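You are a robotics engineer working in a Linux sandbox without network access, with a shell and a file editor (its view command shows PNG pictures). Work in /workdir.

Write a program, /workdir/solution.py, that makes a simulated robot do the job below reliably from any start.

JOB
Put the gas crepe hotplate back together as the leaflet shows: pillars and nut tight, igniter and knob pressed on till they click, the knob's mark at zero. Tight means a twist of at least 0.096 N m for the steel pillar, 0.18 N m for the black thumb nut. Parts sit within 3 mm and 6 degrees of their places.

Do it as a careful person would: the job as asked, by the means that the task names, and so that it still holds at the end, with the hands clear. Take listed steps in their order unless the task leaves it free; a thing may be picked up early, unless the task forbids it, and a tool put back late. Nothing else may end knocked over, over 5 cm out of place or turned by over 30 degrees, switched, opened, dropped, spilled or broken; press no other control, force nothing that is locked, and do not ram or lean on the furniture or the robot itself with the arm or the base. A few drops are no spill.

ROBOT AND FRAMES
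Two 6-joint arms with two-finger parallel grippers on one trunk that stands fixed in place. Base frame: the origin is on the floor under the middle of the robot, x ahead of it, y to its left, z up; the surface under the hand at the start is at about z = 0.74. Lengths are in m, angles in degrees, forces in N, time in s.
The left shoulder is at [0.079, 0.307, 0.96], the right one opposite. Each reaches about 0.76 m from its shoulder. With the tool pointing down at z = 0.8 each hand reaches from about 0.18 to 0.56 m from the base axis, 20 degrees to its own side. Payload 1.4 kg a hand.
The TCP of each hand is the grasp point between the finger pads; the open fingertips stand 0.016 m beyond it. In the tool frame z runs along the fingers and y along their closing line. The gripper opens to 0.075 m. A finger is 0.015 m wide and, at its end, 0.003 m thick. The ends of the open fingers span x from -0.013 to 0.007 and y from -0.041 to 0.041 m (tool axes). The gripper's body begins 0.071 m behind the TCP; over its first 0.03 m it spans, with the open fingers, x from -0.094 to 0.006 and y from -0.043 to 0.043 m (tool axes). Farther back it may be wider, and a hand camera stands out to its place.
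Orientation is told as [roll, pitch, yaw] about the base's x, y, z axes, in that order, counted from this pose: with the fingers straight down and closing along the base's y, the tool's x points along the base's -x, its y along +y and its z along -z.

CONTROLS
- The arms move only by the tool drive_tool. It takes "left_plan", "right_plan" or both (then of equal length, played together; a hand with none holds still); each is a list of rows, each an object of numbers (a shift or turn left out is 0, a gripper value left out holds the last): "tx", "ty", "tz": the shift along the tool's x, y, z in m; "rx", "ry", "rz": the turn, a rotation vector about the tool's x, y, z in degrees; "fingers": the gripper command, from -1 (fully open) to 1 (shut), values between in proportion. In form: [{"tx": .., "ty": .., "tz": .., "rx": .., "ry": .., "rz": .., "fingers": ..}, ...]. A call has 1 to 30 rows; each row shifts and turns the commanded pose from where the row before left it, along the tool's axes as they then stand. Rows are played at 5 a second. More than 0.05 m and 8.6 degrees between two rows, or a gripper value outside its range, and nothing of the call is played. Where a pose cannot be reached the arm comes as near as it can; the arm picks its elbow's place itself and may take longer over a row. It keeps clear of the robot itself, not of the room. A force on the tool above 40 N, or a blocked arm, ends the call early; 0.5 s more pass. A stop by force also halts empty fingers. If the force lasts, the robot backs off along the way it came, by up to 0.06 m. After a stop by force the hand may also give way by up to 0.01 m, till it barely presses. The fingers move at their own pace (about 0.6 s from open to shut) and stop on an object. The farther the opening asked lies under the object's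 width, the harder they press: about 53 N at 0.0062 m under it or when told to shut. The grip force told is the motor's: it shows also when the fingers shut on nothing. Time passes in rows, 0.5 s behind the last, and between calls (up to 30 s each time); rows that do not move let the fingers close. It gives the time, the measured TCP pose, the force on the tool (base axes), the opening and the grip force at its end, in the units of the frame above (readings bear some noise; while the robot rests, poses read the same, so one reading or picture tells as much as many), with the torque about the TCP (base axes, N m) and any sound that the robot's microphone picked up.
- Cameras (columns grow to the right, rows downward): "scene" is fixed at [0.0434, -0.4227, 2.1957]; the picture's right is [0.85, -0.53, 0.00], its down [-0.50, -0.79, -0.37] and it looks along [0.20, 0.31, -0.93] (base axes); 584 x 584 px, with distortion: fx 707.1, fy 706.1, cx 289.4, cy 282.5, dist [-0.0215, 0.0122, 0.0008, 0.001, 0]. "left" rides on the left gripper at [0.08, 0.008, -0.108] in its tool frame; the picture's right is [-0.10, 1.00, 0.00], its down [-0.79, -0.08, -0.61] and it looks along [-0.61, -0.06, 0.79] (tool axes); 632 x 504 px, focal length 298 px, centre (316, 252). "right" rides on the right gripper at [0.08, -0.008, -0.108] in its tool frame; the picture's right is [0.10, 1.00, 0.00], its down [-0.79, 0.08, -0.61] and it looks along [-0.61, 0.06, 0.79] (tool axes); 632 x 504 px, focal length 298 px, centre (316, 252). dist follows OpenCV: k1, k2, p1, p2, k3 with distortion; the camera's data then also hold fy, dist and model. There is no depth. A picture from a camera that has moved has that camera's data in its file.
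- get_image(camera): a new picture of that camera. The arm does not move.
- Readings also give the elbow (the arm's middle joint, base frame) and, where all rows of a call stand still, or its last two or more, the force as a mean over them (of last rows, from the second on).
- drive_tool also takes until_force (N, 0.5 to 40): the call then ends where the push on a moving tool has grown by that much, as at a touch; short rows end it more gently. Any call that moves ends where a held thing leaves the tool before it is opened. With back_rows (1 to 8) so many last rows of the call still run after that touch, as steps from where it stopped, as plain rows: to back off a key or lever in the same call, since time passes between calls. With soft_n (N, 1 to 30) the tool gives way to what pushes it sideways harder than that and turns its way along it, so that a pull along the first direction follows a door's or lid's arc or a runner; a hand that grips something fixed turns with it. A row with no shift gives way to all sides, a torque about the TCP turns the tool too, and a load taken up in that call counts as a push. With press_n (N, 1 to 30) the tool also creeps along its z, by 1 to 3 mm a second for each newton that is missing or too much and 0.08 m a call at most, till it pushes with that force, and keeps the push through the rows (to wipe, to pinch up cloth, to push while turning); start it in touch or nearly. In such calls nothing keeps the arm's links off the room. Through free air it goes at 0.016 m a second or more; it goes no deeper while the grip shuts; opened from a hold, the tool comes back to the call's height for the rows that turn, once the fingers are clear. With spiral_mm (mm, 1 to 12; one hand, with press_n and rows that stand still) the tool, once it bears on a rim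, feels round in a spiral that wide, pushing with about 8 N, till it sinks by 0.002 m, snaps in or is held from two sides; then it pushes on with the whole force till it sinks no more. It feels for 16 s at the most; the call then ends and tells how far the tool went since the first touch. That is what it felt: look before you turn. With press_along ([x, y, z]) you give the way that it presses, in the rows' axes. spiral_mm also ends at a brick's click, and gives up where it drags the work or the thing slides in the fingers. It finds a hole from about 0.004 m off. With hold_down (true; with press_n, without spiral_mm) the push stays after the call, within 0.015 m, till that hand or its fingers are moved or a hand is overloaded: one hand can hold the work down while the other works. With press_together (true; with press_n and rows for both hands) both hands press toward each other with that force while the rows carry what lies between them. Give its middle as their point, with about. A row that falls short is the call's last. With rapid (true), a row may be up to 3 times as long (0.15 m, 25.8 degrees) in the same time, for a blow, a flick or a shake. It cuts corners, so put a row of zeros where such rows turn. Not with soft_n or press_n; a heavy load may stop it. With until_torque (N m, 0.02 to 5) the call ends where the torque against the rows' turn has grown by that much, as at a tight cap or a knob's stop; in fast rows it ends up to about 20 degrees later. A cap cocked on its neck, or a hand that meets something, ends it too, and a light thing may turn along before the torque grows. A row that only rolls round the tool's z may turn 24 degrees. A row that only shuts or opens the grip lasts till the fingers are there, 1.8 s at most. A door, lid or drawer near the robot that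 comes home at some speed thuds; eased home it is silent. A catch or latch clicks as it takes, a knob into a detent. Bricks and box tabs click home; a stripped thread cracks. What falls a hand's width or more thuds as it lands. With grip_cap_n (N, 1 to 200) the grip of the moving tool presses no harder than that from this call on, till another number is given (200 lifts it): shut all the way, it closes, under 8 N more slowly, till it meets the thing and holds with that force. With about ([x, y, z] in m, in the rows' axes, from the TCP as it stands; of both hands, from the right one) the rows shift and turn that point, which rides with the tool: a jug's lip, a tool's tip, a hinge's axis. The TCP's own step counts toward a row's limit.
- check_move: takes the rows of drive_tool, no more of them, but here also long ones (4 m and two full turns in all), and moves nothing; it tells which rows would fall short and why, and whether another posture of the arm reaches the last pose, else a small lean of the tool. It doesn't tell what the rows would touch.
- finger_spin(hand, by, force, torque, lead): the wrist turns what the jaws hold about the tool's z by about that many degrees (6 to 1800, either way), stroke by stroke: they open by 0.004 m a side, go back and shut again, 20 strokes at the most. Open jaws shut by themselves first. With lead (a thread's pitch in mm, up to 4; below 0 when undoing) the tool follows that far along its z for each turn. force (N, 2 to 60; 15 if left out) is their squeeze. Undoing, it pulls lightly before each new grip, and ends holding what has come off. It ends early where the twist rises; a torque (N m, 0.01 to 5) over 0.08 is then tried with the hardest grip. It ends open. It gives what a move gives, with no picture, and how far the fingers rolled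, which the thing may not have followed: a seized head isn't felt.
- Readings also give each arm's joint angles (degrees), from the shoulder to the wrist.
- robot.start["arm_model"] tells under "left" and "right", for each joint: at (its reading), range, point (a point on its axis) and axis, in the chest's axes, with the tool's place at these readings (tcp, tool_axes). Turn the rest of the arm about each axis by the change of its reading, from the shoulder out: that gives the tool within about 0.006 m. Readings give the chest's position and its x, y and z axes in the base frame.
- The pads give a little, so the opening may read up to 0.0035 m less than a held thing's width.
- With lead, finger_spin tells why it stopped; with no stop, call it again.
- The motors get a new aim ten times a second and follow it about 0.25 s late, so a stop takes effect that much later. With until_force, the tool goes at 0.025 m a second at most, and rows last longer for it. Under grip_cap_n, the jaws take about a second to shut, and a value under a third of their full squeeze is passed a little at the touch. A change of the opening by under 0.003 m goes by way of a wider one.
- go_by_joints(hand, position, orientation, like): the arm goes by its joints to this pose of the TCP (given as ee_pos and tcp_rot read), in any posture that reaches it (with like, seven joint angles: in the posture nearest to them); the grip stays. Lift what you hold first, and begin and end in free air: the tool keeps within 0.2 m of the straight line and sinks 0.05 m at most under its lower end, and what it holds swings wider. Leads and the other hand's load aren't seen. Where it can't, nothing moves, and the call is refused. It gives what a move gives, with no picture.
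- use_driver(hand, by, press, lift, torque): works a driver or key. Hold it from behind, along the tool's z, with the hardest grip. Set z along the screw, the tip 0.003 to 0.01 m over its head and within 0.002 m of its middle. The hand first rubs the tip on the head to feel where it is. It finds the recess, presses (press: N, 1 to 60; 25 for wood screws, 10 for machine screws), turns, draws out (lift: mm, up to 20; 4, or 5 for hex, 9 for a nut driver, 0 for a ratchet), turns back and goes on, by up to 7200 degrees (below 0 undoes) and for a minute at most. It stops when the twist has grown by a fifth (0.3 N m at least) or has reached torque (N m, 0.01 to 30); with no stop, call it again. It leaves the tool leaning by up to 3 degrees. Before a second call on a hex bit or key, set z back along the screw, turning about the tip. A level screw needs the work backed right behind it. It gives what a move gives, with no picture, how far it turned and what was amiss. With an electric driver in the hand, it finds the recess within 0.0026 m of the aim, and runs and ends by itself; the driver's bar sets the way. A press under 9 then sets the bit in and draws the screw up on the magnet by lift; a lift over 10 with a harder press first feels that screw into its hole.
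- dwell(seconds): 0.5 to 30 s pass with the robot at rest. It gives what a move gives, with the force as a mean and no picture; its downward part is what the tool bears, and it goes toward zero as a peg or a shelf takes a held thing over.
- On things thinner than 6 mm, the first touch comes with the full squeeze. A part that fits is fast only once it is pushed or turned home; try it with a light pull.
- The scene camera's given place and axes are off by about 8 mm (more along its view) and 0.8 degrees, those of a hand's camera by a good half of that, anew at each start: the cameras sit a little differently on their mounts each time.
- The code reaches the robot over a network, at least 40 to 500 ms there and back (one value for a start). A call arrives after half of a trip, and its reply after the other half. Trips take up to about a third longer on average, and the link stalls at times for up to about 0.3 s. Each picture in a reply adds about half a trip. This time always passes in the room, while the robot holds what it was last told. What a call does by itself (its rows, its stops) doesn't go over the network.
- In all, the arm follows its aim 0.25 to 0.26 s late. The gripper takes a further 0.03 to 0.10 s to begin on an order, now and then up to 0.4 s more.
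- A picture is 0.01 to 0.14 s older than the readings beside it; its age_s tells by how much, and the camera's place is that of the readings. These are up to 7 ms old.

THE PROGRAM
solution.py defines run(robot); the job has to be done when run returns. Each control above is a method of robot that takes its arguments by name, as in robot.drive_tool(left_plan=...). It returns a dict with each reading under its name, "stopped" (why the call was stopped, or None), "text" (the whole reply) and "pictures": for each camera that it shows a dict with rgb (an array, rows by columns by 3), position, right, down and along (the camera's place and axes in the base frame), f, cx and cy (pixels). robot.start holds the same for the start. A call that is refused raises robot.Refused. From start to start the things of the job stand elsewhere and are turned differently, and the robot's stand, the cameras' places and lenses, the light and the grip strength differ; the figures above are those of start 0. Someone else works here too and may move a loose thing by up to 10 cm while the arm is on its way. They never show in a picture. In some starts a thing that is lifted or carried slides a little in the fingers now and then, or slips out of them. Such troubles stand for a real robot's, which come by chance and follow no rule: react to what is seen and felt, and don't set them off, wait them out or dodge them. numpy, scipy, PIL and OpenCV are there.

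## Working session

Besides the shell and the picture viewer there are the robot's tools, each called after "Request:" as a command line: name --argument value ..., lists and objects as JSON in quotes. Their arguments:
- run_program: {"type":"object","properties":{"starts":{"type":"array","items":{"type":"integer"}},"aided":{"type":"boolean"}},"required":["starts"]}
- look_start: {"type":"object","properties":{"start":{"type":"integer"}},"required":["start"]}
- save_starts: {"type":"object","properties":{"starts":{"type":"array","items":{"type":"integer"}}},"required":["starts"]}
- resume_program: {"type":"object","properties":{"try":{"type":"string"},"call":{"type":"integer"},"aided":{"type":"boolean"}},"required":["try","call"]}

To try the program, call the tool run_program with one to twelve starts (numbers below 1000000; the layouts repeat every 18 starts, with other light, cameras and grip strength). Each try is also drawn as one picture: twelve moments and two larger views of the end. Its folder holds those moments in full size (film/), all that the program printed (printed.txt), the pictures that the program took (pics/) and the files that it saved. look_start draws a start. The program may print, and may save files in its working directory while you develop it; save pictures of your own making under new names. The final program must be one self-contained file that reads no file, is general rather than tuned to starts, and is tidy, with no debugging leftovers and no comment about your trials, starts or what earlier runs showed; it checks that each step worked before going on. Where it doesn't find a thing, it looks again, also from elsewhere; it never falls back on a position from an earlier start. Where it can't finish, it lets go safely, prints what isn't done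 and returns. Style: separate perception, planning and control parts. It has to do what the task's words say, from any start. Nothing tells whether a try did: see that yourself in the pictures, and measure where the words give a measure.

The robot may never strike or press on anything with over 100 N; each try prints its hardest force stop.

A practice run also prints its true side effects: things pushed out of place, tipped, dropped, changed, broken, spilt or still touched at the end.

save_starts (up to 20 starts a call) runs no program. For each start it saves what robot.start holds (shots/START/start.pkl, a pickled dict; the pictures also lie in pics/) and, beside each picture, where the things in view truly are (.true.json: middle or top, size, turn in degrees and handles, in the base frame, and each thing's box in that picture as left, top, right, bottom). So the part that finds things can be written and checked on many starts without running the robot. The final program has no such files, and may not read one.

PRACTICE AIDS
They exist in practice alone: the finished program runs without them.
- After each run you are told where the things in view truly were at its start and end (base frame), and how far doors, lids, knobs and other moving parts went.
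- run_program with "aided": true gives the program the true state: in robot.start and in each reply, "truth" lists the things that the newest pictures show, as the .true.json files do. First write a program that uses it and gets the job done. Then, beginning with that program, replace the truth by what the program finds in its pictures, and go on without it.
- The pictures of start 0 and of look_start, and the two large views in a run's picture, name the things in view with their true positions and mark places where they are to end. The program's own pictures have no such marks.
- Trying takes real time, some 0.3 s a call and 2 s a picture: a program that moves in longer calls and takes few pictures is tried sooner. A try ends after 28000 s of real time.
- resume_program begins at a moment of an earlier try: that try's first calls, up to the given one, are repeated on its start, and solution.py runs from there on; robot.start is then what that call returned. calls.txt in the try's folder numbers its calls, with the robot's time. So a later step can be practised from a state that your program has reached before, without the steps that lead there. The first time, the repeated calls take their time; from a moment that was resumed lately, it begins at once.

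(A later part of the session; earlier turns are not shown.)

View /workdir/view/m0.png

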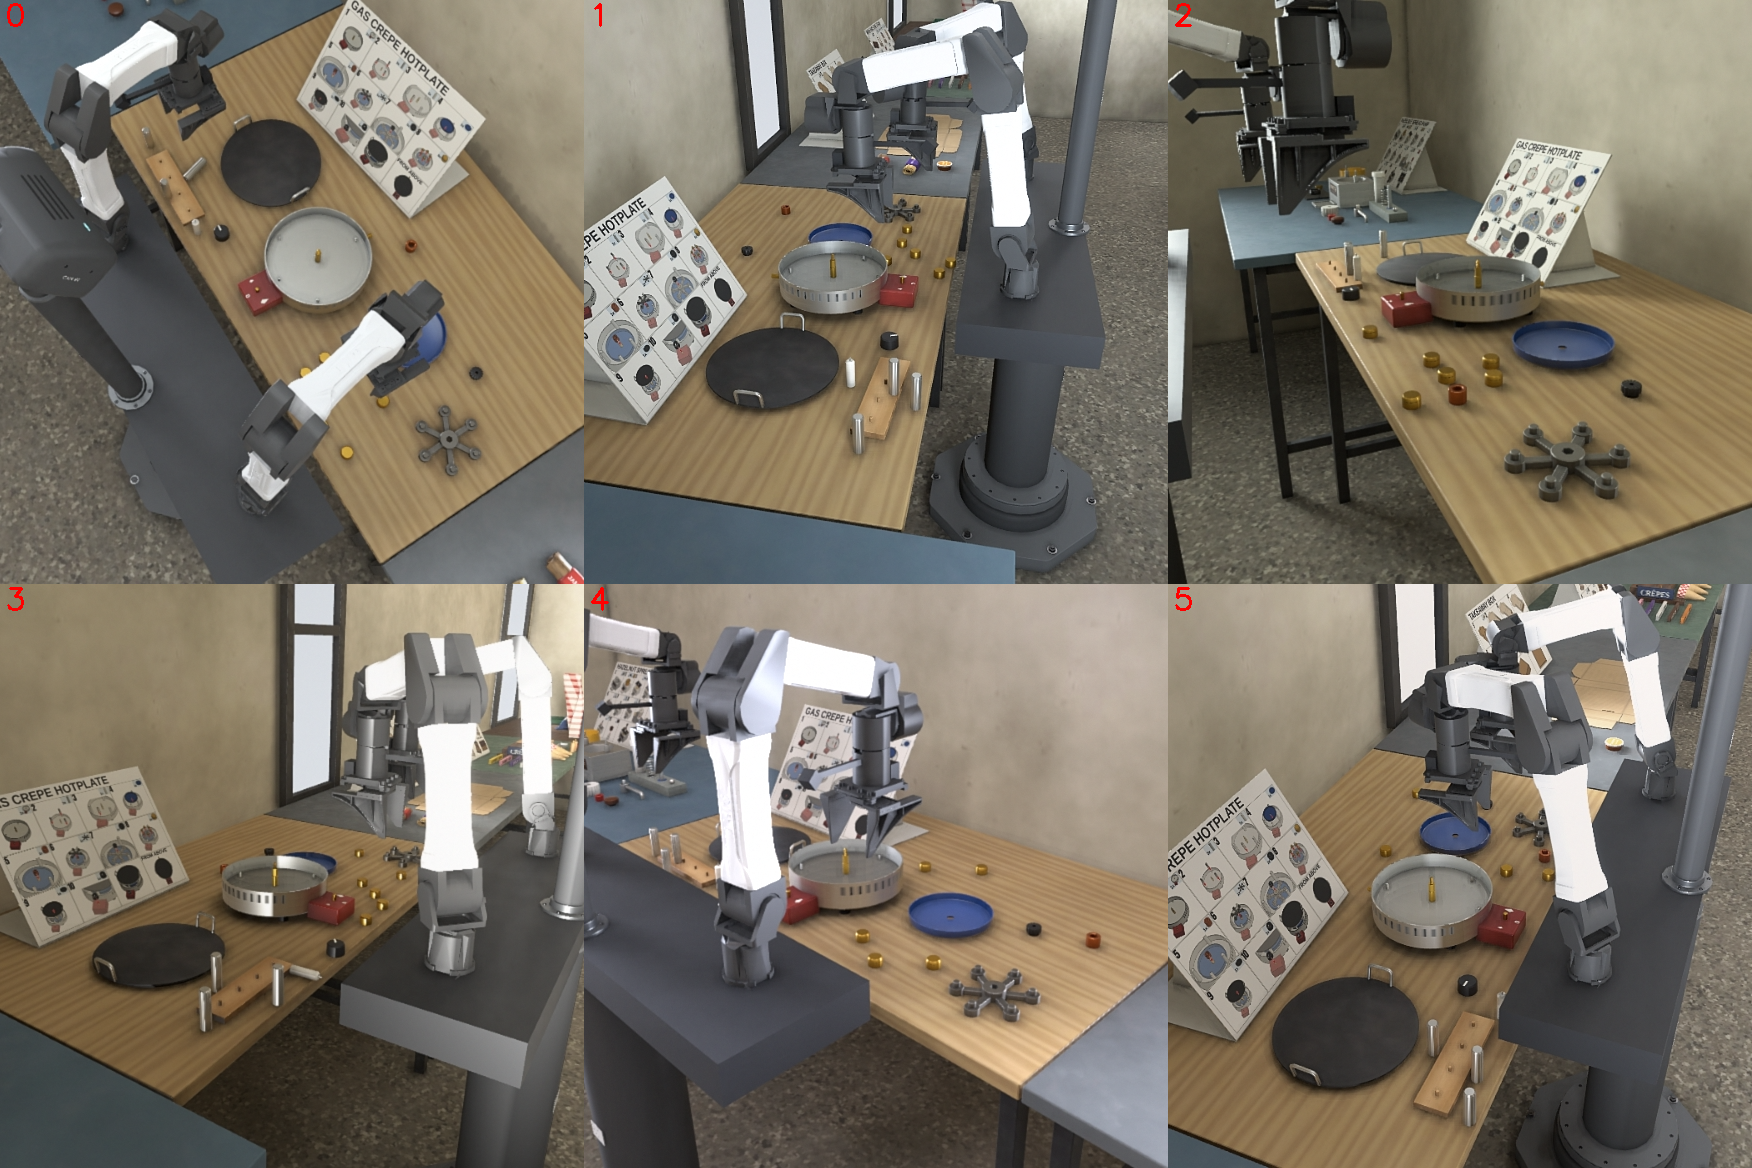

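View /workdir/view/m1.png

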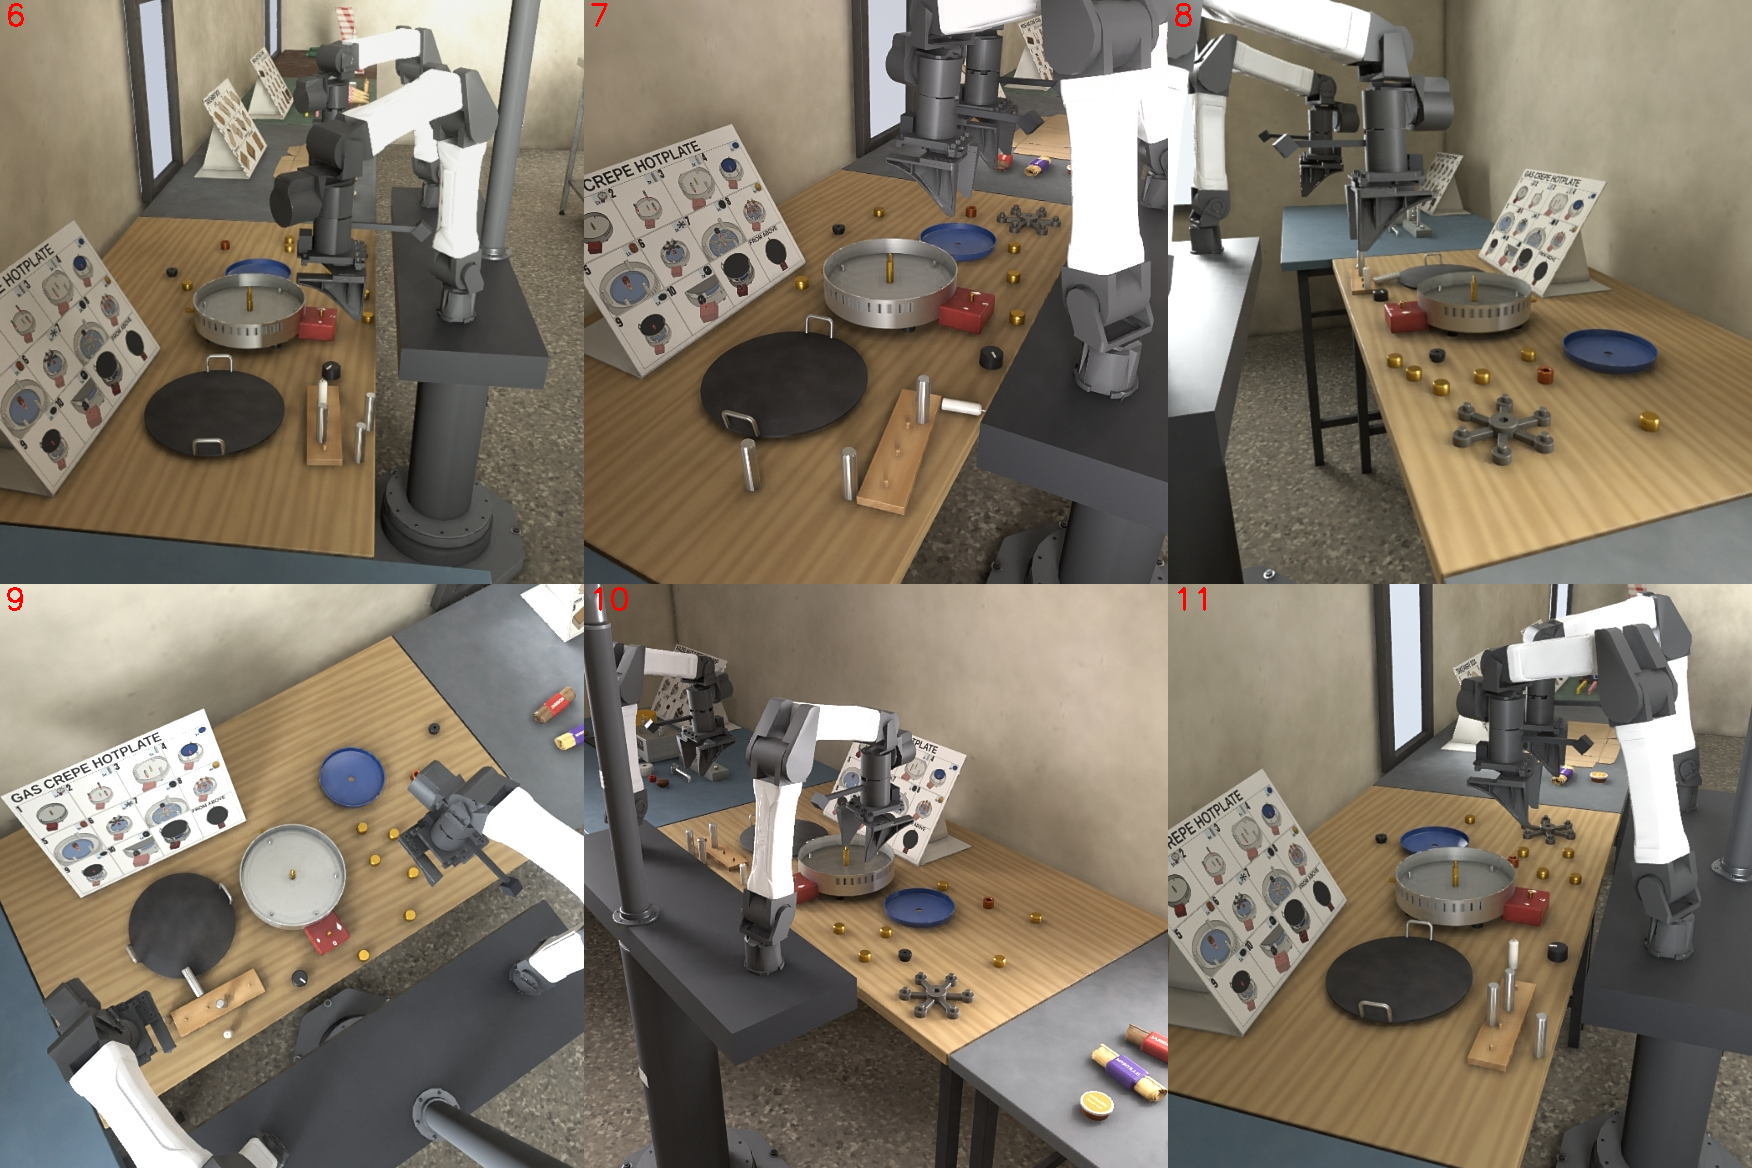

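View /workdir/view/m2.png

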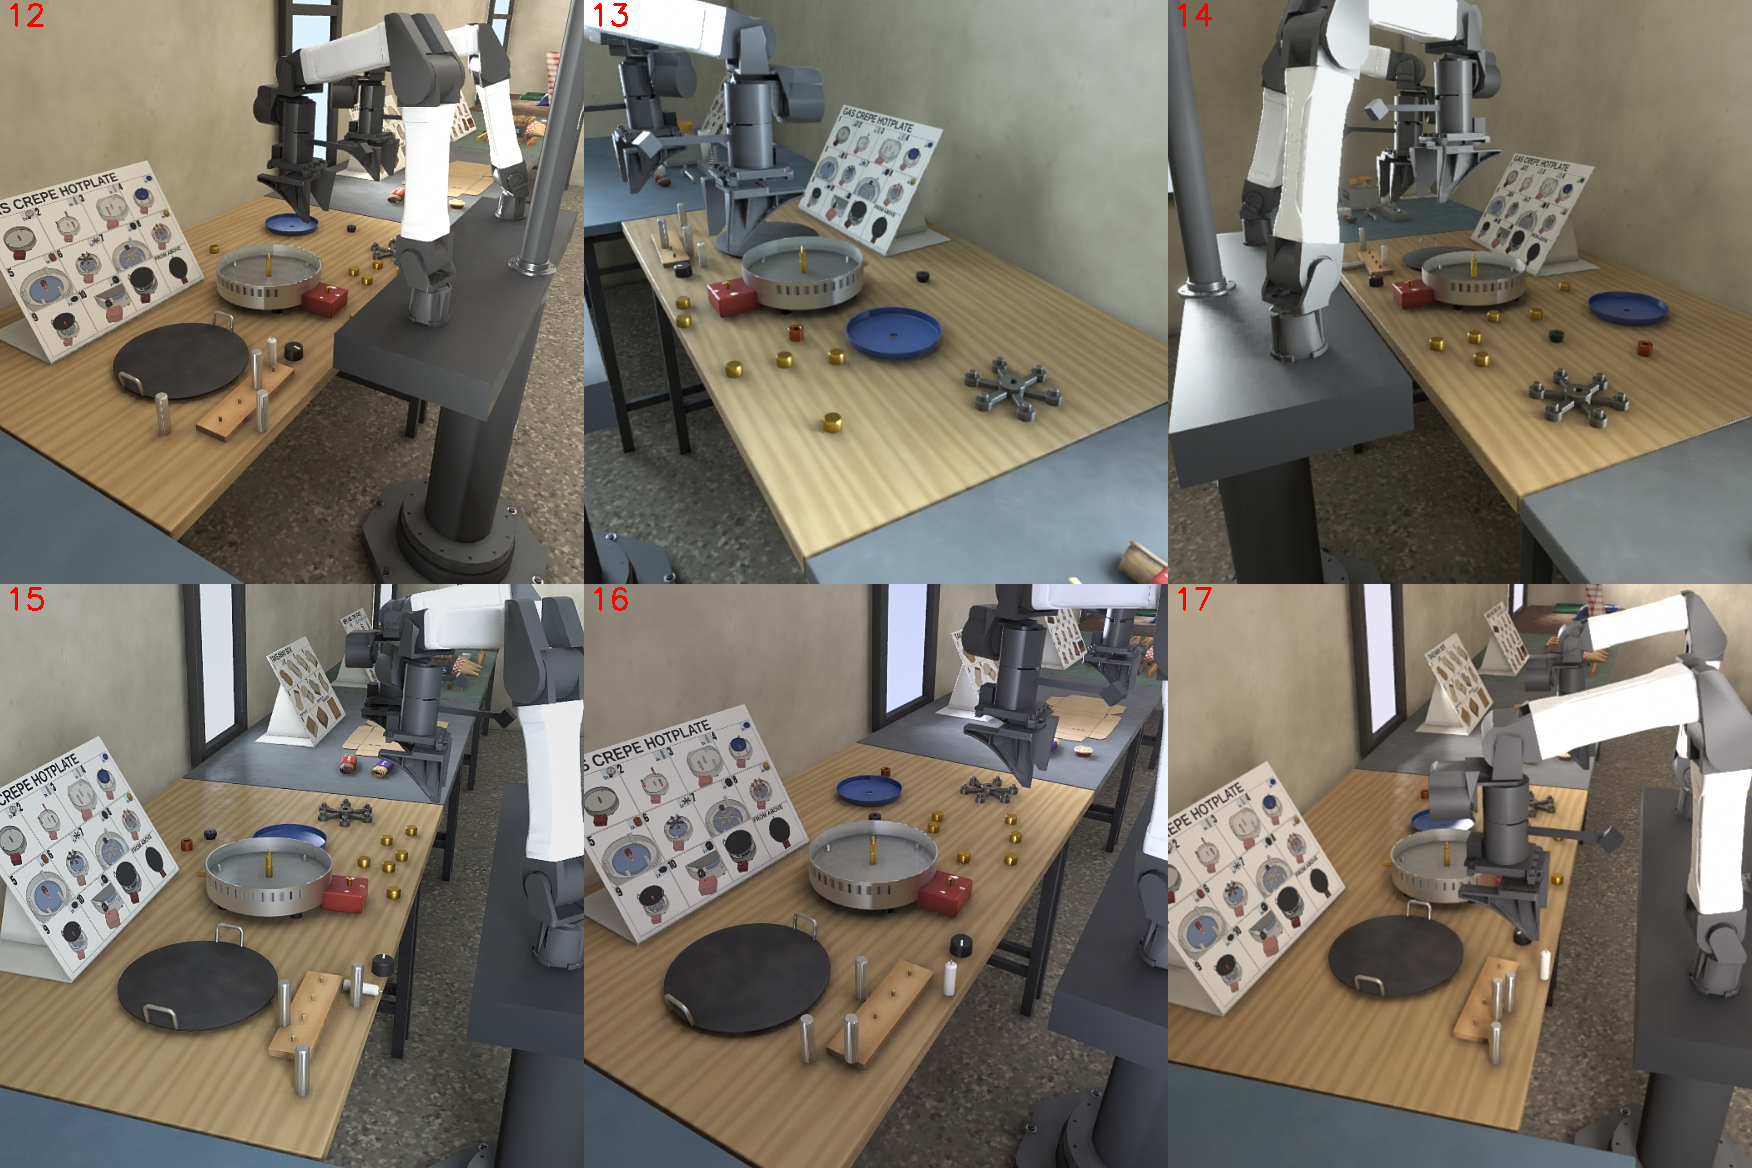

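```bash
cd /workdir; python3 -c "
import json,glob
for s in range(18):
    T={}
    for c in ('scene','left','right'):
        d=json.load(open(f'shots/{s}/pics/000_{c}.true.json'))
        for t in d['things']:
            T[(t['name'],tuple(t['centre']))]=t
    o=[]
    for (n,c),t in sorted(T.items()):
        if 'cap' in n: o.append(f'c({c[0]:.2f},{c[1]:.2f})'); continue
        o.append(f\"{n.split()[-1]}({c[0]:.2f},{c[1]:.2f},{c[2]:.3f} y{t['yaw']:.0f}\"+(f\" t{t['tilt']}\" if t['tilt'] else '')+')')
    print(s,' '.join(o))
    ex=[ (t['name'],{k:v for k,v in t.items() if k not in ('name','centre','size','yaw','tilt','foot_top_z','box')}) for t in T.values() if set(t)-{'name','centre','size','yaw','tilt','foot_top_z','box'}]
    if ex: print(ex)
names=set()
for f in glob.glob('shots/*/pics/*.true.json'):
    for t in json.load(open(f))['things']: names.add((t['name'],tuple(t['size'])))
print(names)
"
```

```text
0 plate(0.48,0.35,0.762 y-86) nut(0.58,-0.32,0.748 y-3) shield(0.51,-0.17,0.749 y-88) c(0.24,-0.24) c(0.26,-0.31) c(0.27,-0.13) c(0.33,-0.12) c(0.38,-0.13) c(0.38,-0.26) sleeve(0.63,-0.01,0.750 y78) body(0.41,0.07,0.787 y-92) burner(0.45,-0.40,0.751 y-59) pillar(0.23,0.40,0.786 y112) pillar(0.26,0.55,0.774 y-48) pillar(0.32,0.43,0.749 y110 t90) igniter(0.24,0.28,0.769 y-87)
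1 plate(0.49,0.46,0.762 y-90) nut(0.70,0.03,0.748 y82) shield(0.49,-0.07,0.749 y-94) c(0.21,0.01) c(0.23,0.06) c(0.29,-0.03) c(0.34,-0.16) c(0.34,-0.08) c(0.36,0.02) sleeve(0.68,-0.23,0.750 y-142) body(0.42,0.17,0.787 y-90) burner(0.39,-0.28,0.751 y-160) pillar(0.22,0.52,0.774 y101) pillar(0.26,0.51,0.786 y-70) pillar(0.29,0.64,0.774 y165) igniter(0.34,0.48,0.769 y72)
2 plate(0.66,0.28,0.762 y-90) nut(0.71,-0.39,0.748 y109) shield(0.71,-0.22,0.749 y-78) c(0.43,-0.29) c(0.44,-0.04) c(0.50,-0.19) c(0.50,-0.24) c(0.56,-0.28) c(0.58,-0.23) sleeve(0.49,-0.31,0.750 y-92) body(0.64,0.01,0.787 y-89) burner(0.55,-0.49,0.751 y41) pillar(0.48,0.29,0.786 y167) pillar(0.49,0.36,0.774 y-35) pillar(0.60,0.43,0.774 y-141) igniter(0.49,0.24,0.781 y82)
3 plate(0.58,0.35,0.762 y-95) nut(0.74,-0.24,0.748 y23) shield(0.60,-0.20,0.749 y12) c(0.33,0.01) c(0.33,-0.08) c(0.37,-0.27) c(0.37,-0.13) c(0.43,-0.17) c(0.53,-0.37) sleeve(0.75,-0.06,0.750 y139) body(0.53,0.03,0.787 y-90) burner(0.41,-0.41,0.751 y-24) pillar(0.31,0.36,0.774 y-78) pillar(0.36,0.48,0.774 y173) pillar(0.42,0.39,0.774 y-92) igniter(0.31,0.27,0.748 y-86 t90)
4 plate(0.51,0.29,0.762 y-81) nut(0.61,-0.41,0.748 y-17) shield(0.55,-0.26,0.749 y-90) c(0.26,0.04) c(0.33,-0.27) c(0.38,-0.20) c(0.39,-0.35) c(0.68,-0.07) c(0.76,-0.17) sleeve(0.64,-0.50,0.750 y-8) body(0.47,-0.03,0.787 y-90) burner(0.39,-0.47,0.751 y-118) pillar(0.27,0.30,0.774 y-73) pillar(0.32,0.34,0.786 y-8) pillar(0.32,0.44,0.774 y-28) igniter(0.32,0.17,0.769 y75)
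5 plate(0.41,0.47,0.762 y-92) nut(0.45,-0.29,0.748 y-99) shield(0.47,-0.14,0.749 y-91) c(0.23,-0.07) c(0.32,-0.05) c(0.59,-0.03) c(0.63,-0.28) sleeve(0.26,-0.13,0.750 y-68) knob(0.27,0.30,0.751 y176) body(0.39,0.14,0.787 y-91) board(0.22,0.46,0.750 y-90) burner(0.30,-0.24,0.751 y-78) pillar(0.16,0.55,0.774 y150) pillar(0.18,0.48,0.774 y82) pillar(0.26,0.45,0.774 y-4) igniter(0.19,0.34,0.769 y-179)
6 plate(0.47,0.49,0.762 y-82) nut(0.69,-0.04,0.748 y38) shield(0.48,-0.04,0.749 y-84) c(0.22,0.14) c(0.23,0.03) c(0.31,-0.07) c(0.43,-0.22) c(0.43,-0.28) c(0.64,0.03) sleeve(0.60,-0.22,0.750 y-170) body(0.44,0.19,0.787 y-93) burner(0.29,-0.23,0.751 y35) pillar(0.21,0.50,0.774 y-167) pillar(0.23,0.58,0.774 y99) pillar(0.29,0.56,0.786 y-172) igniter(0.29,0.47,0.781 y-13)
7 plate(0.48,0.35,0.762 y-83) nut(0.68,-0.14,0.748 y-60) shield(0.42,-0.19,0.749 y-89) c(0.23,0.04) c(0.27,-0.09) c(0.30,-0.22) c(0.56,-0.10) c(0.62,0.10) c(0.64,-0.27) sleeve(0.45,-0.36,0.750 y-39) body(0.42,0.07,0.787 y-90) burner(0.32,-0.37,0.751 y15) pillar(0.26,0.35,0.786 y102) pillar(0.29,0.49,0.774 y-78) pillar(0.40,0.53,0.774 y43) igniter(0.23,0.29,0.748 y102 t90)
8 plate(0.61,0.31,0.762 y-93) nut(0.47,-0.15,0.748 y-157) shield(0.76,-0.22,0.749 y93) c(0.39,-0.15) c(0.41,-0.20) c(0.44,-0.26) c(0.51,-0.24) c(0.61,-0.19) c(0.68,-0.43) sleeve(0.60,-0.27,0.750 y89) body(0.57,0.02,0.787 y-90) burner(0.49,-0.38,0.751 y66) pillar(0.41,0.37,0.786 y-95) pillar(0.42,0.48,0.749 y167 t90) pillar(0.47,0.32,0.755 y-69 t78) igniter(0.41,0.25,0.781 y-133)
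9 plate(0.54,0.24,0.762 y-87) nut(0.65,-0.54,0.748 y-19) shield(0.64,-0.29,0.749 y4) c(0.27,-0.07) c(0.29,-0.21) c(0.36,-0.27) c(0.44,-0.21) c(0.47,-0.29) c(0.52,-0.23) sleeve(0.56,-0.42,0.750 y151) body(0.47,-0.03,0.787 y-90) burner(0.40,-0.43,0.751 y-173) pillar(0.34,0.24,0.786 y26) pillar(0.37,0.37,0.774 y105) pillar(0.41,0.28,0.757 y-87 t76) igniter(0.28,0.26,0.769 y-6)
10 plate(0.51,0.34,0.762 y-84) nut(0.38,-0.30,0.748 y-152) shield(0.54,-0.18,0.749 y-85) c(0.32,-0.26) c(0.34,-0.14) c(0.41,-0.21) c(0.52,-0.44) c(0.65,-0.13) c(0.71,-0.37) sleeve(0.68,-0.26,0.750 y80) body(0.48,0.05,0.787 y-91) burner(0.34,-0.44,0.751 y-102) pillar(0.27,0.34,0.774 y-84) pillar(0.27,0.41,0.774 y-132) pillar(0.32,0.39,0.786 y-90) igniter(0.29,0.18,0.769 y60)
11 plate(0.47,0.34,0.762 y94) nut(0.72,-0.16,0.748 y4) shield(0.59,-0.18,0.749 y2) c(0.25,-0.10) c(0.29,-0.22) c(0.32,-0.10) c(0.39,-0.19) c(0.47,-0.12) c(0.55,-0.34) sleeve(0.39,-0.13,0.750 y-105) body(0.44,0.07,0.787 y-92) burner(0.36,-0.34,0.751 y167) pillar(0.21,0.45,0.774 y-102) pillar(0.28,0.38,0.786 y-90) pillar(0.29,0.42,0.786 y-72) igniter(0.30,0.25,0.769 y144)
12 plate(0.44,0.49,0.762 y-90) nut(0.48,-0.27,0.748 y174) shield(0.64,-0.20,0.749 y-63) c(0.23,0.20) c(0.24,-0.07) c(0.29,0.02) c(0.31,-0.08) c(0.34,-0.01) c(0.71,0.07) sleeve(0.44,0.00,0.750 y117) body(0.44,0.18,0.787 y-91) burner(0.30,-0.18,0.751 y0) pillar(0.21,0.56,0.774 y106) pillar(0.27,0.49,0.786 y-88) pillar(0.33,0.65,0.774 y112) igniter(0.28,0.43,0.781 y115)
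13 plate(0.58,0.20,0.762 y-95) nut(0.78,-0.16,0.748 y-25) shield(0.61,-0.33,0.749 y-86) c(0.31,-0.12) c(0.33,-0.04) c(0.34,-0.31) c(0.42,-0.50) c(0.42,-0.32) c(0.49,-0.35) sleeve(0.47,-0.25,0.750 y33) body(0.53,-0.09,0.787 y-89) burner(0.68,-0.55,0.751 y-112) pillar(0.36,0.25,0.786 y-94) pillar(0.40,0.20,0.774 y-165) pillar(0.43,0.38,0.774 y-40) igniter(0.41,0.13,0.769 y167)
14 plate(0.54,0.35,0.762 y-88) nut(0.52,-0.21,0.748 y53) shield(0.73,-0.15,0.749 y-2) c(0.31,-0.14) c(0.35,-0.23) c(0.38,-0.15) c(0.46,-0.07) c(0.54,-0.10) c(0.69,0.02) sleeve(0.62,-0.32,0.750 y87) knob(0.31,0.24,0.751 y-91) body(0.47,0.08,0.787 y-92) burner(0.43,-0.39,0.751 y-100) pillar(0.29,0.39,0.749 y-87 t90) pillar(0.36,0.56,0.774 y6) igniter(0.36,0.35,0.781 y174)
15 plate(0.56,0.34,0.762 y-93) nut(0.77,-0.21,0.748 y-150) shield(0.59,-0.22,0.749 y-89) c(0.33,-0.04) c(0.35,-0.22) c(0.35,-0.36) c(0.36,-0.15) c(0.39,-0.29) c(0.41,-0.16) sleeve(0.79,-0.13,0.750 y-99) body(0.54,0.02,0.787 y-87) burner(0.51,-0.43,0.751 y-138) pillar(0.33,0.32,0.774 y-40) pillar(0.35,0.53,0.774 y-46) pillar(0.41,0.41,0.786 y-84) igniter(0.32,0.29,0.748 y-92 t90)
16 plate(0.58,0.50,0.762 y82) nut(0.68,-0.04,0.748 y-58) shield(0.77,-0.17,0.749 y6) c(0.36,-0.02) c(0.38,-0.12) c(0.42,-0.19) c(0.44,0.02) c(0.55,-0.07) c(0.57,-0.12) sleeve(0.79,-0.29,0.750 y-105) body(0.54,0.18,0.787 y-89) burner(0.52,-0.32,0.751 y-89) pillar(0.36,0.56,0.786 y30) pillar(0.41,0.58,0.774 y-25) pillar(0.41,0.45,0.774 y168) igniter(0.31,0.38,0.769 y-163)
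17 plate(0.57,0.20,0.762 y-93) shield(0.63,-0.34,0.749 y-84) c(0.33,-0.14) c(0.35,-0.34) c(0.41,-0.27) c(0.43,-0.38) c(0.46,-0.32) c(0.51,-0.29) sleeve(0.73,-0.51,0.750 y-148) knob(0.36,0.10,0.751 y150) body(0.53,-0.08,0.787 y-87) burner(0.44,-0.52,0.751 y-79) pillar(0.35,0.29,0.774 y-2) pillar(0.35,0.41,0.774 y-161) pillar(0.37,0.32,0.786 y-89) igniter(0.31,0.20,0.769 y-147)
{('white igniter', (0.016, 0.016, 0.059)), ('blue drip shield', (0.16, 0.156, 0.018)), ('star burner', (0.142, 0.126, 0.021)), ('peg board', (0.2, 0.056, 0.021)), ('copper sleeve', (0.025, 0.024, 0.02)), ('hotplate body', (0.232, 0.32, 0.094)), ('baking plate', (0.253, 0.24, 0.044)), ('steel pillar', (0.018, 0.018, 0.068)), ('gas knob', (0.036, 0.036, 0.022)), ('black thumb nut', (0.028, 0.027, 0.016)), ('brass flame cap', (0.026, 0.026, 0.017))}
```

```bash
mkdir -p /workdir/dev && cd /workdir/dev && cat > kin0.py <<'EOF'
import pickle, numpy as np
from scipy.spatial.transform import Rotation as Rot
np.set_printoptions(precision=4, suppress=True)
def fk(m, q):
    R=np.eye(3); t=np.zeros(3)
    pts=[];axs=[]
    for i in range(7):
        a=np.array(m['axis'][i]); p=np.array(m['point'][i])
        pts.append(R@p+t); axs.append(R@a)
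        if np.linalg.norm(a)<.5: continue
        a=a/np.linalg.norm(a)
        Ri=Rot.from_rotvec(a*np.radians(q[i]-m['at'][i])).as_matrix()
        t=t+R@(p-Ri@p); R=R@Ri
    return R@np.array(m['tcp'])+t, R@np.array(m['tool_axes']).T, np.array(pts), np.array(axs)
for s in (0,1,2):
  d=pickle.load(open(f'../shots/{s}/start.pkl','rb'))
  for h in ('left','right'):
    m=d['arm_model'][h]
    p,R,pts,axs=fk(m,[0,0,0,90,90,90,0])
    print(s,h,p,R.round(3).tolist()); 
    if s==0: print(np.hstack([pts,axs]))
EOF
python3 kin0.py
```

```text
0 left [0.281  0.3    0.0836] [[-1.0, 0.0, -0.0], [0.0, 1.0, -0.0], [0.0, -0.0, -1.0]]
[[ 0.06    0.3    -0.0409  0.      0.     -1.    ]
 [ 0.08    0.2999  0.      0.      1.      0.    ]
 [ 0.08    0.2999  0.      0.      0.      0.    ]
 [ 0.08    0.3     0.264   0.      1.      0.    ]
 [ 0.325   0.3     0.324   0.      1.      0.    ]
 [ 0.3646  0.3     0.2499  1.     -0.     -0.0002]
 [ 0.325   0.3     0.2147  0.0002  0.      1.    ]]
0 right [ 0.281  -0.3     0.0837] [[-1.0, 0.0, -0.0], [0.0, 1.0, -0.0], [0.0, -0.0, -1.0]]
[[ 0.06   -0.3    -0.0409  0.      0.      1.    ]
 [ 0.08   -0.3     0.     -0.0001  1.      0.    ]
 [ 0.08   -0.3     0.      0.      0.      0.    ]
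 [ 0.08   -0.3     0.264  -0.0001  1.     -0.    ]
 [ 0.325  -0.3     0.324  -0.0001  1.     -0.    ]
 [ 0.3645 -0.3     0.25   -1.     -0.0001  0.    ]
 [ 0.325  -0.3     0.2147 -0.     -0.     -1.    ]]
1 left [0.281  0.3001 0.0837] [[-1.0, -0.0, 0.0], [-0.0, 1.0, 0.0], [-0.0, -0.0, -1.0]]
1 right [ 0.281  -0.3     0.0837] [[-1.0, 0.0, 0.0], [0.0, 1.0, -0.0], [-0.0, -0.0, -1.0]]
2 left [0.281  0.3    0.0837] [[-1.0, -0.0, -0.0], [-0.0, 1.0, -0.0], [0.0, -0.0, -1.0]]
2 right [ 0.281  -0.3     0.0837] [[-1.0, 0.0, 0.0], [0.0, 1.0, 0.0], [-0.0, -0.0, -1.0]]
```

```bash
cd /workdir/dev && cat > kin.py <<'EOF'
import numpy as np
from scipy.spatial.transform import Rotation as Rot
R0=np.diag([-1.,1,-1])
def rot(axis,deg): return Rot.from_rotvec(np.array(axis,float)/np.linalg.norm(axis)*np.radians(deg)).as_matrix()
def Rx(a): return rot([1,0,0],a)
def Ry(a): return rot([0,1,0],a)
def Rz(a): return rot([0,0,1],a)
def from_rpy(r): return Rot.from_euler('xyz',r,degrees=True).as_matrix()@R0
def to_rpy(R): return Rot.from_matrix(R@R0).as_euler('xyz',degrees=True)
EOF
python3 -c "
import pickle,numpy as np
for s in range(18):
    d=pickle.load(open(f'../shots/{s}/start.pkl','rb')); print(s,d['chest position'],end='; ')
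d=pickle.load(open('../shots/0/start.pkl','rb')); p=d['pictures']['scene']
def bp(u,v,z):
    r=p['along']+p['right']*(u-p['cx'])/p['f']+p['down']*(v-p['cy'])/p['f']
    return p['position']+r*(z-p['position'][2])/r[2]
print(bp(411,216,.74),bp(297,104,.74),bp(485,121,.98),bp(348,0,.98), bp(468,175,.74))
from kin import *
for h in ('left','right'):
  print(from_rpy(d[h+'_tcp_rot']).round(4), np.array(d['arm_model'][h]['tool_axes']).T)
  R=from_rpy(d[h+'_tcp_rot']); q=d['pictures'][h]
  print(R.T@(q['position']-d[h+'_ee_pos']),R.T@q['right'],R.T@q['down'],R.T@q['along'])
"
```

```text
0 [0.0001, -0.0001, 0.9598]; 1 [-0.0001, -0.0, 0.9599]; 2 [0.0001, -0.0001, 0.96]; 3 [-0.0002, 0.0, 0.96]; 4 [-0.0, -0.0002, 0.9602]; 5 [0.0, -0.0001, 0.9599]; 6 [0.0002, 0.0, 0.96]; 7 [0.0002, 0.0001, 0.96]; 8 [0.0001, -0.0001, 0.96]; 9 [-0.0, -0.0, 0.9602]; 10 [0.0001, -0.0001, 0.96]; 11 [0.0, -0.0001, 0.96]; 12 [0.0, 0.0001, 0.9601]; 13 [-0.0002, 0.0001, 0.9599]; 14 [-0.0, -0.0002, 0.9599]; 15 [-0.0, -0.0, 0.96]; 16 [0.0, -0.0001, 0.96]; 17 [0.0, 0.0, 0.96]; [0.67694154 0.05726817 0.74      ] [0.62050137 0.45744518 0.74      ] [0.82680006 0.07335594 0.98      ] [0.76716687 0.48347823 0.98      ] [0.85410943 0.07336436 0.74      ]
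[[-1.     -0.0016 -0.007 ]
 [-0.0017  0.9999  0.0157]
 [ 0.007   0.0157 -0.9999]] [[-1.     -0.0021 -0.0073]
 [-0.0022  0.9999  0.0149]
 [ 0.0073  0.0149 -0.9999]]
[ 0.07984634  0.00823748 -0.10812916] [-9.72319832e-02  9.95250429e-01  2.53569018e-04] [-0.78720749 -0.07678133 -0.61179208] [-0.60896082 -0.05968396  0.79092808]
[[-1.     -0.      0.0017]
 [ 0.      1.      0.007 ]
 [-0.0017  0.007  -1.    ]] [[-1.0e+00  2.0e-04  1.9e-03]
 [ 2.0e-04  1.0e+00  6.5e-03]
 [-1.9e-03  6.5e-03 -1.0e+00]]
[ 0.07981086 -0.00794274 -0.10849756] [ 9.70878093e-02  9.95225101e-01 -1.21538349e-04] [-0.78687078  0.07667654 -0.61230721] [-0.60942183  0.05958207  0.79060007]
```

```bash
cd /workdir/dev && cat >> kin.py <<'EOF'
SIDE={'left':1.,'right':-1.}
LIM=np.array([[-148,173],[-88,118],[2,175],[-88,88],[2,178],[-118,118]],float)
L1=0.264; L2=np.hypot(.245,.06); B2=np.degrees(np.arctan2(.06,.245))
def fk(hand,q):
    s=SIDE[hand]
    A=Rz(-s*q[0]); p=np.array([.06,s*.3,.96])+A@[.02,0,0]
    p=p+A@Ry(q[1])@[0,0,L1]
    p=p+A@Ry(q[1]+q[2]-90)@[.245,0,.06]
    B=A@Ry(q[1]+q[2]+q[3]-180)
    p=p+B@[0,0,-.074]
    R=B@Rx(s*(q[4]-90))@Rz(s*q[5])@R0
    return p+R@[.044,0,.1664],R
def ik(hand,p,R):
    s=SIDE[hand]
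    W=np.asarray(p)-R@[.044,0,.1664]-[.06,s*.3,.96]
    a1=np.degrees(np.arctan2(W[1],W[0]))
    phi,a5,a6=Rot.from_matrix(Rz(-a1)@R@R0).as_euler('YXZ',degrees=True)
    J=np.array([np.hypot(W[0],W[1])-.02,0,W[2]])+Ry(phi)@[0,0,.074]
    d=np.hypot(J[0],J[2])
    c=(d*d-L1*L1-L2*L2)/(2*L1*L2)
    if abs(c)>1: return None
    e=np.degrees(np.arccos(c))
    q2=np.degrees(np.arctan2(J[0],J[2])-np.arctan2(L2*np.sin(np.radians(e)),L1+L2*c))
    q3=e+B2
    return np.array([-s*a1,q2,q3,phi+180-q2-q3,90+s*a5,s*a6])
def ok(q,m=0): return q is not None and np.all(q>LIM[:,0]+m) and np.all(q<LIM[:,1]-m)
EOF
python3 -c "
import pickle,numpy as np
from kin import *
np.set_printoptions(precision=4,suppress=True)
for s in (0,1,2):
  d=pickle.load(open(f'../shots/{s}/start.pkl','rb'))
  for h in ('left','right'):
    q=np.delete(d[h+'_joint angles'],2); p,R=fk(h,q)
    print(p-d[h+'_ee_pos'],to_rpy(R)-d[h+'_tcp_rot'],ik(h,d[h+'_ee_pos'],from_rpy(d[h+'_tcp_rot']))-q)
"
cat > ex1.py <<'EOF'
import cv2
def run(robot):
    np.set_printoptions(precision=4,suppress=True)
    def go(h,p,rpy,name):
        print(name,'ik',ik(h,p,from_rpy(rpy)))
        try: r=robot.go_by_joints(hand=h,position=list(p),orientation=list(rpy))
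        except robot.Refused as e:
            print('refused',e); return
        print(r['time_s'],r['stopped'],np.array(r[h+'_ee_pos'])-p,r[h+'_tcp_rot'],r[h+'_wrist_force'])
        r=robot.get_image(camera=h)
        if name=='a': print(r['text'], r.keys())
        cv2.imwrite(name+'.png',r['pictures'][h]['rgb'][...,::-1])
    go('left',(.62,.27,1.02),(0,-55,8),'a')
    go('left',(.69,.37,1.0),(0,-55,8),'b')
    go('left',(.71,.17,1.0),(0,-55,8),'c')
    go('left',(.655,.17,.91),(0,-45,8),'d')
    go('left',(.635,.36,.91),(0,-45,8),'e')
    go('left',(.45,.2,.98),(0,-20,0),'f')
    go('left',(.47,.07,.93),(0,0,0),'g')
    go('left',(.33,.07,.86),(0,0,0),'h')
    r=robot.drive_tool(left_plan=[{'tz':-.02}]*3)
    print(r['text'],r['pictures'].keys())
    go('left',(.3,.35,.88),(0,0,0),'i')
EOF
cat kin.py ex1.py > ../solution.py
```

```text
[ 0.0004 -0.0004  0.0001] [-0.0644 -0.0658  0.0024] [-0.062  -0.0214  0.0546  0.0029  0.0842 -0.0649]
[ 0.0004  0.     -0.0002] [-0.0629 -0.028   0.0001] [-0.0252 -0.0729  0.0473  0.039  -0.0677 -0.0249]
[ 0.0002  0.     -0.0001] [-0.0136  0.0131  0.0037] [ 0.022  -0.0401  0.0169  0.013   0.0165  0.0182]
[-0.     -0.0002 -0.0002] [-0.0682 -0.0274 -0.0012] [-0.015   0.007  -0.0549  0.0205 -0.0684 -0.0162]
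[-0.     -0.      0.0002] [-0.0104  0.0589  0.0052] [-0.0115 -0.0491  0.0855 -0.0956 -0.0105 -0.0166]
[-0.0002  0.0001 -0.0002] [0.0193 0.0325 0.0001] [-0.0091  0.0311 -0.0748  0.0135  0.0225 -0.0091]
```

Request:
run_program --starts '[0]'

```text
start 0: the program ran to its end; ended at 12 s after 17 calls; force stops 0; side effects: none; picture: runs/003_start0/film.png
truly, at the start (base frame, m): hotplate body middle [0.408, 0.067, 0.787], turned -92.0 degrees; blue drip shield middle [0.512, -0.169, 0.749], turned -88.0 degrees; copper sleeve middle [0.634, -0.005, 0.75], turned 78.0 degrees; star burner middle [0.448, -0.4, 0.751], turned -59.0 degrees; brass flame cap middle [0.327, -0.124, 0.748], turned -176.0 degrees; brass flame cap middle [0.38, -0.264, 0.748], turned -52.0 degrees; brass flame cap middle [0.258, -0.313, 0.748], turned -155.0 degrees; brass flame cap middle [0.378, -0.134, 0.748], turned 66.0 degrees; brass flame cap middle [0.244, -0.243, 0.748], turned -178.0 degrees; brass flame cap middle [0.274, -0.131, 0.748], turned 90.0 degrees; baking plate middle [0.479, 0.351, 0.762], turned -86.0 degrees; steel pillar middle [0.257, 0.546, 0.774], turned -48.0 degrees; steel pillar middle [0.315, 0.428, 0.749], turned 110.0 degrees; steel pillar middle [0.227, 0.395, 0.786], turned 112.0 degrees; white igniter middle [0.242, 0.283, 0.769], turned -87.0 degrees; black thumb nut middle [0.581, -0.318, 0.748], turned -3.0 degrees
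truly, at the end (base frame, m): hotplate body middle [0.408, 0.067, 0.787], turned -92.0 degrees; blue drip shield middle [0.512, -0.169, 0.749], turned -88.0 degrees; copper sleeve middle [0.634, -0.005, 0.75], turned 78.0 degrees; star burner middle [0.448, -0.4, 0.751], turned -59.0 degrees; brass flame cap middle [0.327, -0.124, 0.748], turned -176.0 degrees; brass flame cap middle [0.38, -0.264, 0.748], turned -52.0 degrees; brass flame cap middle [0.258, -0.313, 0.748], turned -155.0 degrees; brass flame cap middle [0.378, -0.134, 0.748], turned 66.0 degrees; brass flame cap middle [0.244, -0.243, 0.748], turned -178.0 degrees; brass flame cap middle [0.274, -0.131, 0.748], turned 90.0 degrees; baking plate middle [0.479, 0.351, 0.762], turned -86.0 degrees; steel pillar middle [0.257, 0.546, 0.774], turned -48.0 degrees; steel pillar middle [0.315, 0.428, 0.749], turned 110.0 degrees; steel pillar middle [0.227, 0.395, 0.786], turned 112.0 degrees; white igniter middle [0.242, 0.283, 0.769], turned -87.0 degrees; black thumb nut middle [0.581, -0.318, 0.748], turned -3.0 degrees
a ik [  5.7682  27.0441  76.8013  21.9432 101.242    8.0003]
1.2 None [-0.0005 -0.0052  0.003 ] [-0.7, -55.5, 7.7] [-4.6, 1.0, -1.1]
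taken dict_keys(['stopped', 'text', 'taken', 'pictures'])
b ik [-5.9877 46.715  49.5416 28.76   91.6483  1.1546]
2.7 None [-0.0013  0.0011  0.0029] [-0.1, -55.4, 8.5] [-11.3, -1.5, -2.8]
c ik None
refused it found no way there; nothing moved
d ik [ 15.5842  51.5411  54.6885  31.2659 106.434   17.1552]
4.4 None [-0.0008 -0.0139  0.0037] [-0.6, -45.7, 6.9] [3.1, -1.9, 2.5]
e ik [-5.5976 40.6388 74.3714 20.015  91.6985  1.6993]
5.9 None [-0.0003  0.0107 -0.0022] [0.5, -45.1, 8.9] [7.4, 1.6, 1.1]
f ik [14.953  20.193  80.5112 59.9218 95.0629 14.0882]
7.3 None [ 0.0014 -0.0036  0.0041] [-0.5, -20.8, -0.4] [-3.0, 0.2, -2.4]
g ik None
refused it found no way there; nothing moved
h ik [36.2222 30.1897 93.9393 55.871  90.     36.2222]
9.0 None [-0.0004 -0.002  -0.0011] [-0.2, -0.1, -0.5] [2.8, -2.7, -0.2]
time_s: 10.6
left_ee_pos: [0.3281, 0.0704, 0.9164]
left_tcp_rot: [0.1, 0.4, -0.4]
left_wrist_force: [-2.8, 1.8, -2.4]
left_moment: [-0.06, -0.11, -0.05]
left_width: 0.0754
left_gripper_force: 0.0
left_joint angles: [36.3, 27.0, 0.0, 85.6, 67.8, 89.8, 35.9]
left_elbow: [0.1735, 0.2143, 1.1962]
right_ee_pos: [0.3216, -0.2293, 0.9778]
right_tcp_rot: [0.4, -0.1, 0.0]
right_wrist_force: [-0.5, 0.2, -0.7]
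right_moment: [0.02, 0.02, -0.01]
right_width: 0.0751
right_gripper_force: 0.1
right_joint angles: [12.8, 8.9, 0.0, 95.5, 75.4, 89.7, 12.9]
right_elbow: [0.1172, -0.2875, 1.2224]
left joints allow a turn about the tool's z of: [160.0, -80.0]
chest position: [0.0001, -0.0001, 0.9598]
chest axes: [[1.0, 0.0, 0.0], [0.0, 1.0, 0.0], [0.0, 0.0, 1.0]] dict_keys([])
i ik [ -9.985    8.1039 119.2519  52.6442  90.      -9.985 ]
12.0 None [ 0.0009  0.0022 -0.0003] [0.5, 0.2, 0.0] [2.8, 0.4, 0.1]
```

```bash
cd /workdir; ls -R runs/003_start0; cat runs/003_start0/calls.txt | head; python3 -c "
import cv2,numpy as np
L=[cv2.imread(f'runs/003_start0/{n}.png') for n in 'abde']
m=np.vstack([np.hstack([cv2.rotate(i[:330],cv2.ROTATE_180) for i in L[:2]]),np.hstack([cv2.rotate(i[:330],cv2.ROTATE_180) for i in L[2:]])])
cv2.imwrite('view/a.png',cv2.resize(m,None,fx=1.5,fy=1.5,interpolation=cv2.INTER_CUBIC))
"
```

```text
runs/003_start0:
a.png
b.png
calls.txt
d.png
e.png
f.png
film
film.png
h.png
i.png
pics
printed.txt
solution.py

runs/003_start0/film:
00_0s.png
01_0s.png
02_6s.png
03_6s.png
04_6s.png
05_6s.png
06_12s.png
07_12s.png
08_12s.png
09_12s.png
10_12s.png
11_12s.png

runs/003_start0/pics:
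000_left.json
000_left.png
000_right.json
000_right.png
000_scene.json
000_scene.png
002_left.json
002_left.png
004_left.json
004_left.png
007_left.json
007_left.png
010_left.json
010_left.png
012_left.json
012_left.png
015_left.json
015_left.png
019_left.json
019_left.png
1 1.2 s go_by_joints
2 1.4 s get_image
3 2.7 s go_by_joints
4 2.9 s get_image
5 4.4 s go_by_joints
6 4.6 s get_image
7 5.9 s go_by_joints
8 6.1 s get_image
9 7.3 s go_by_joints
10 7.5 s get_image
```

View /workdir/view/a.png

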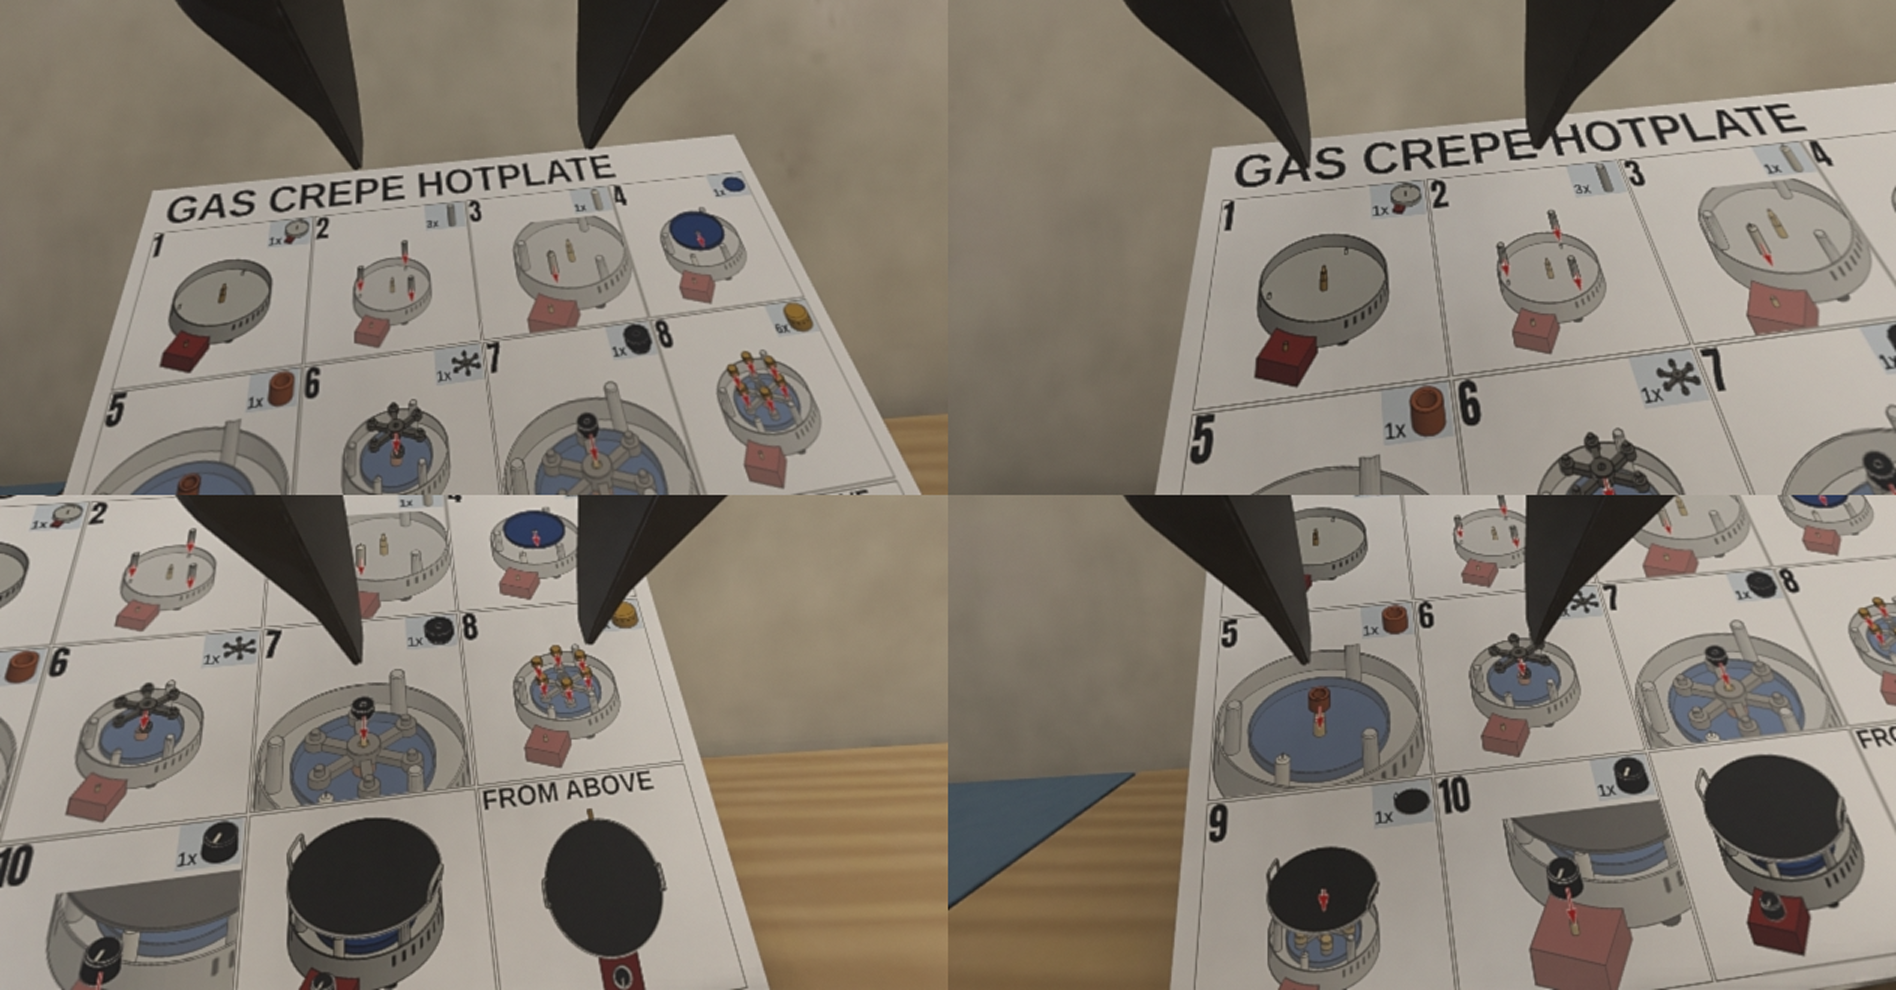

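```bash
cd /workdir; python3 -c "
import cv2,numpy as np
L=[cv2.imread(f'runs/003_start0/{n}.png') for n in 'hi']
m=np.hstack([i[:420] for i in L])
cv2.imwrite('view/a.png',cv2.resize(m,None,fx=1.5,fy=1.5,interpolation=cv2.INTER_CUBIC))
print(cv2.imread('runs/003_start0/film.png').shape, cv2.imread('runs/003_start0/film/00_0s.png').shape)
"
```

```text
(1000, 1280, 3) (400, 640, 3)
```

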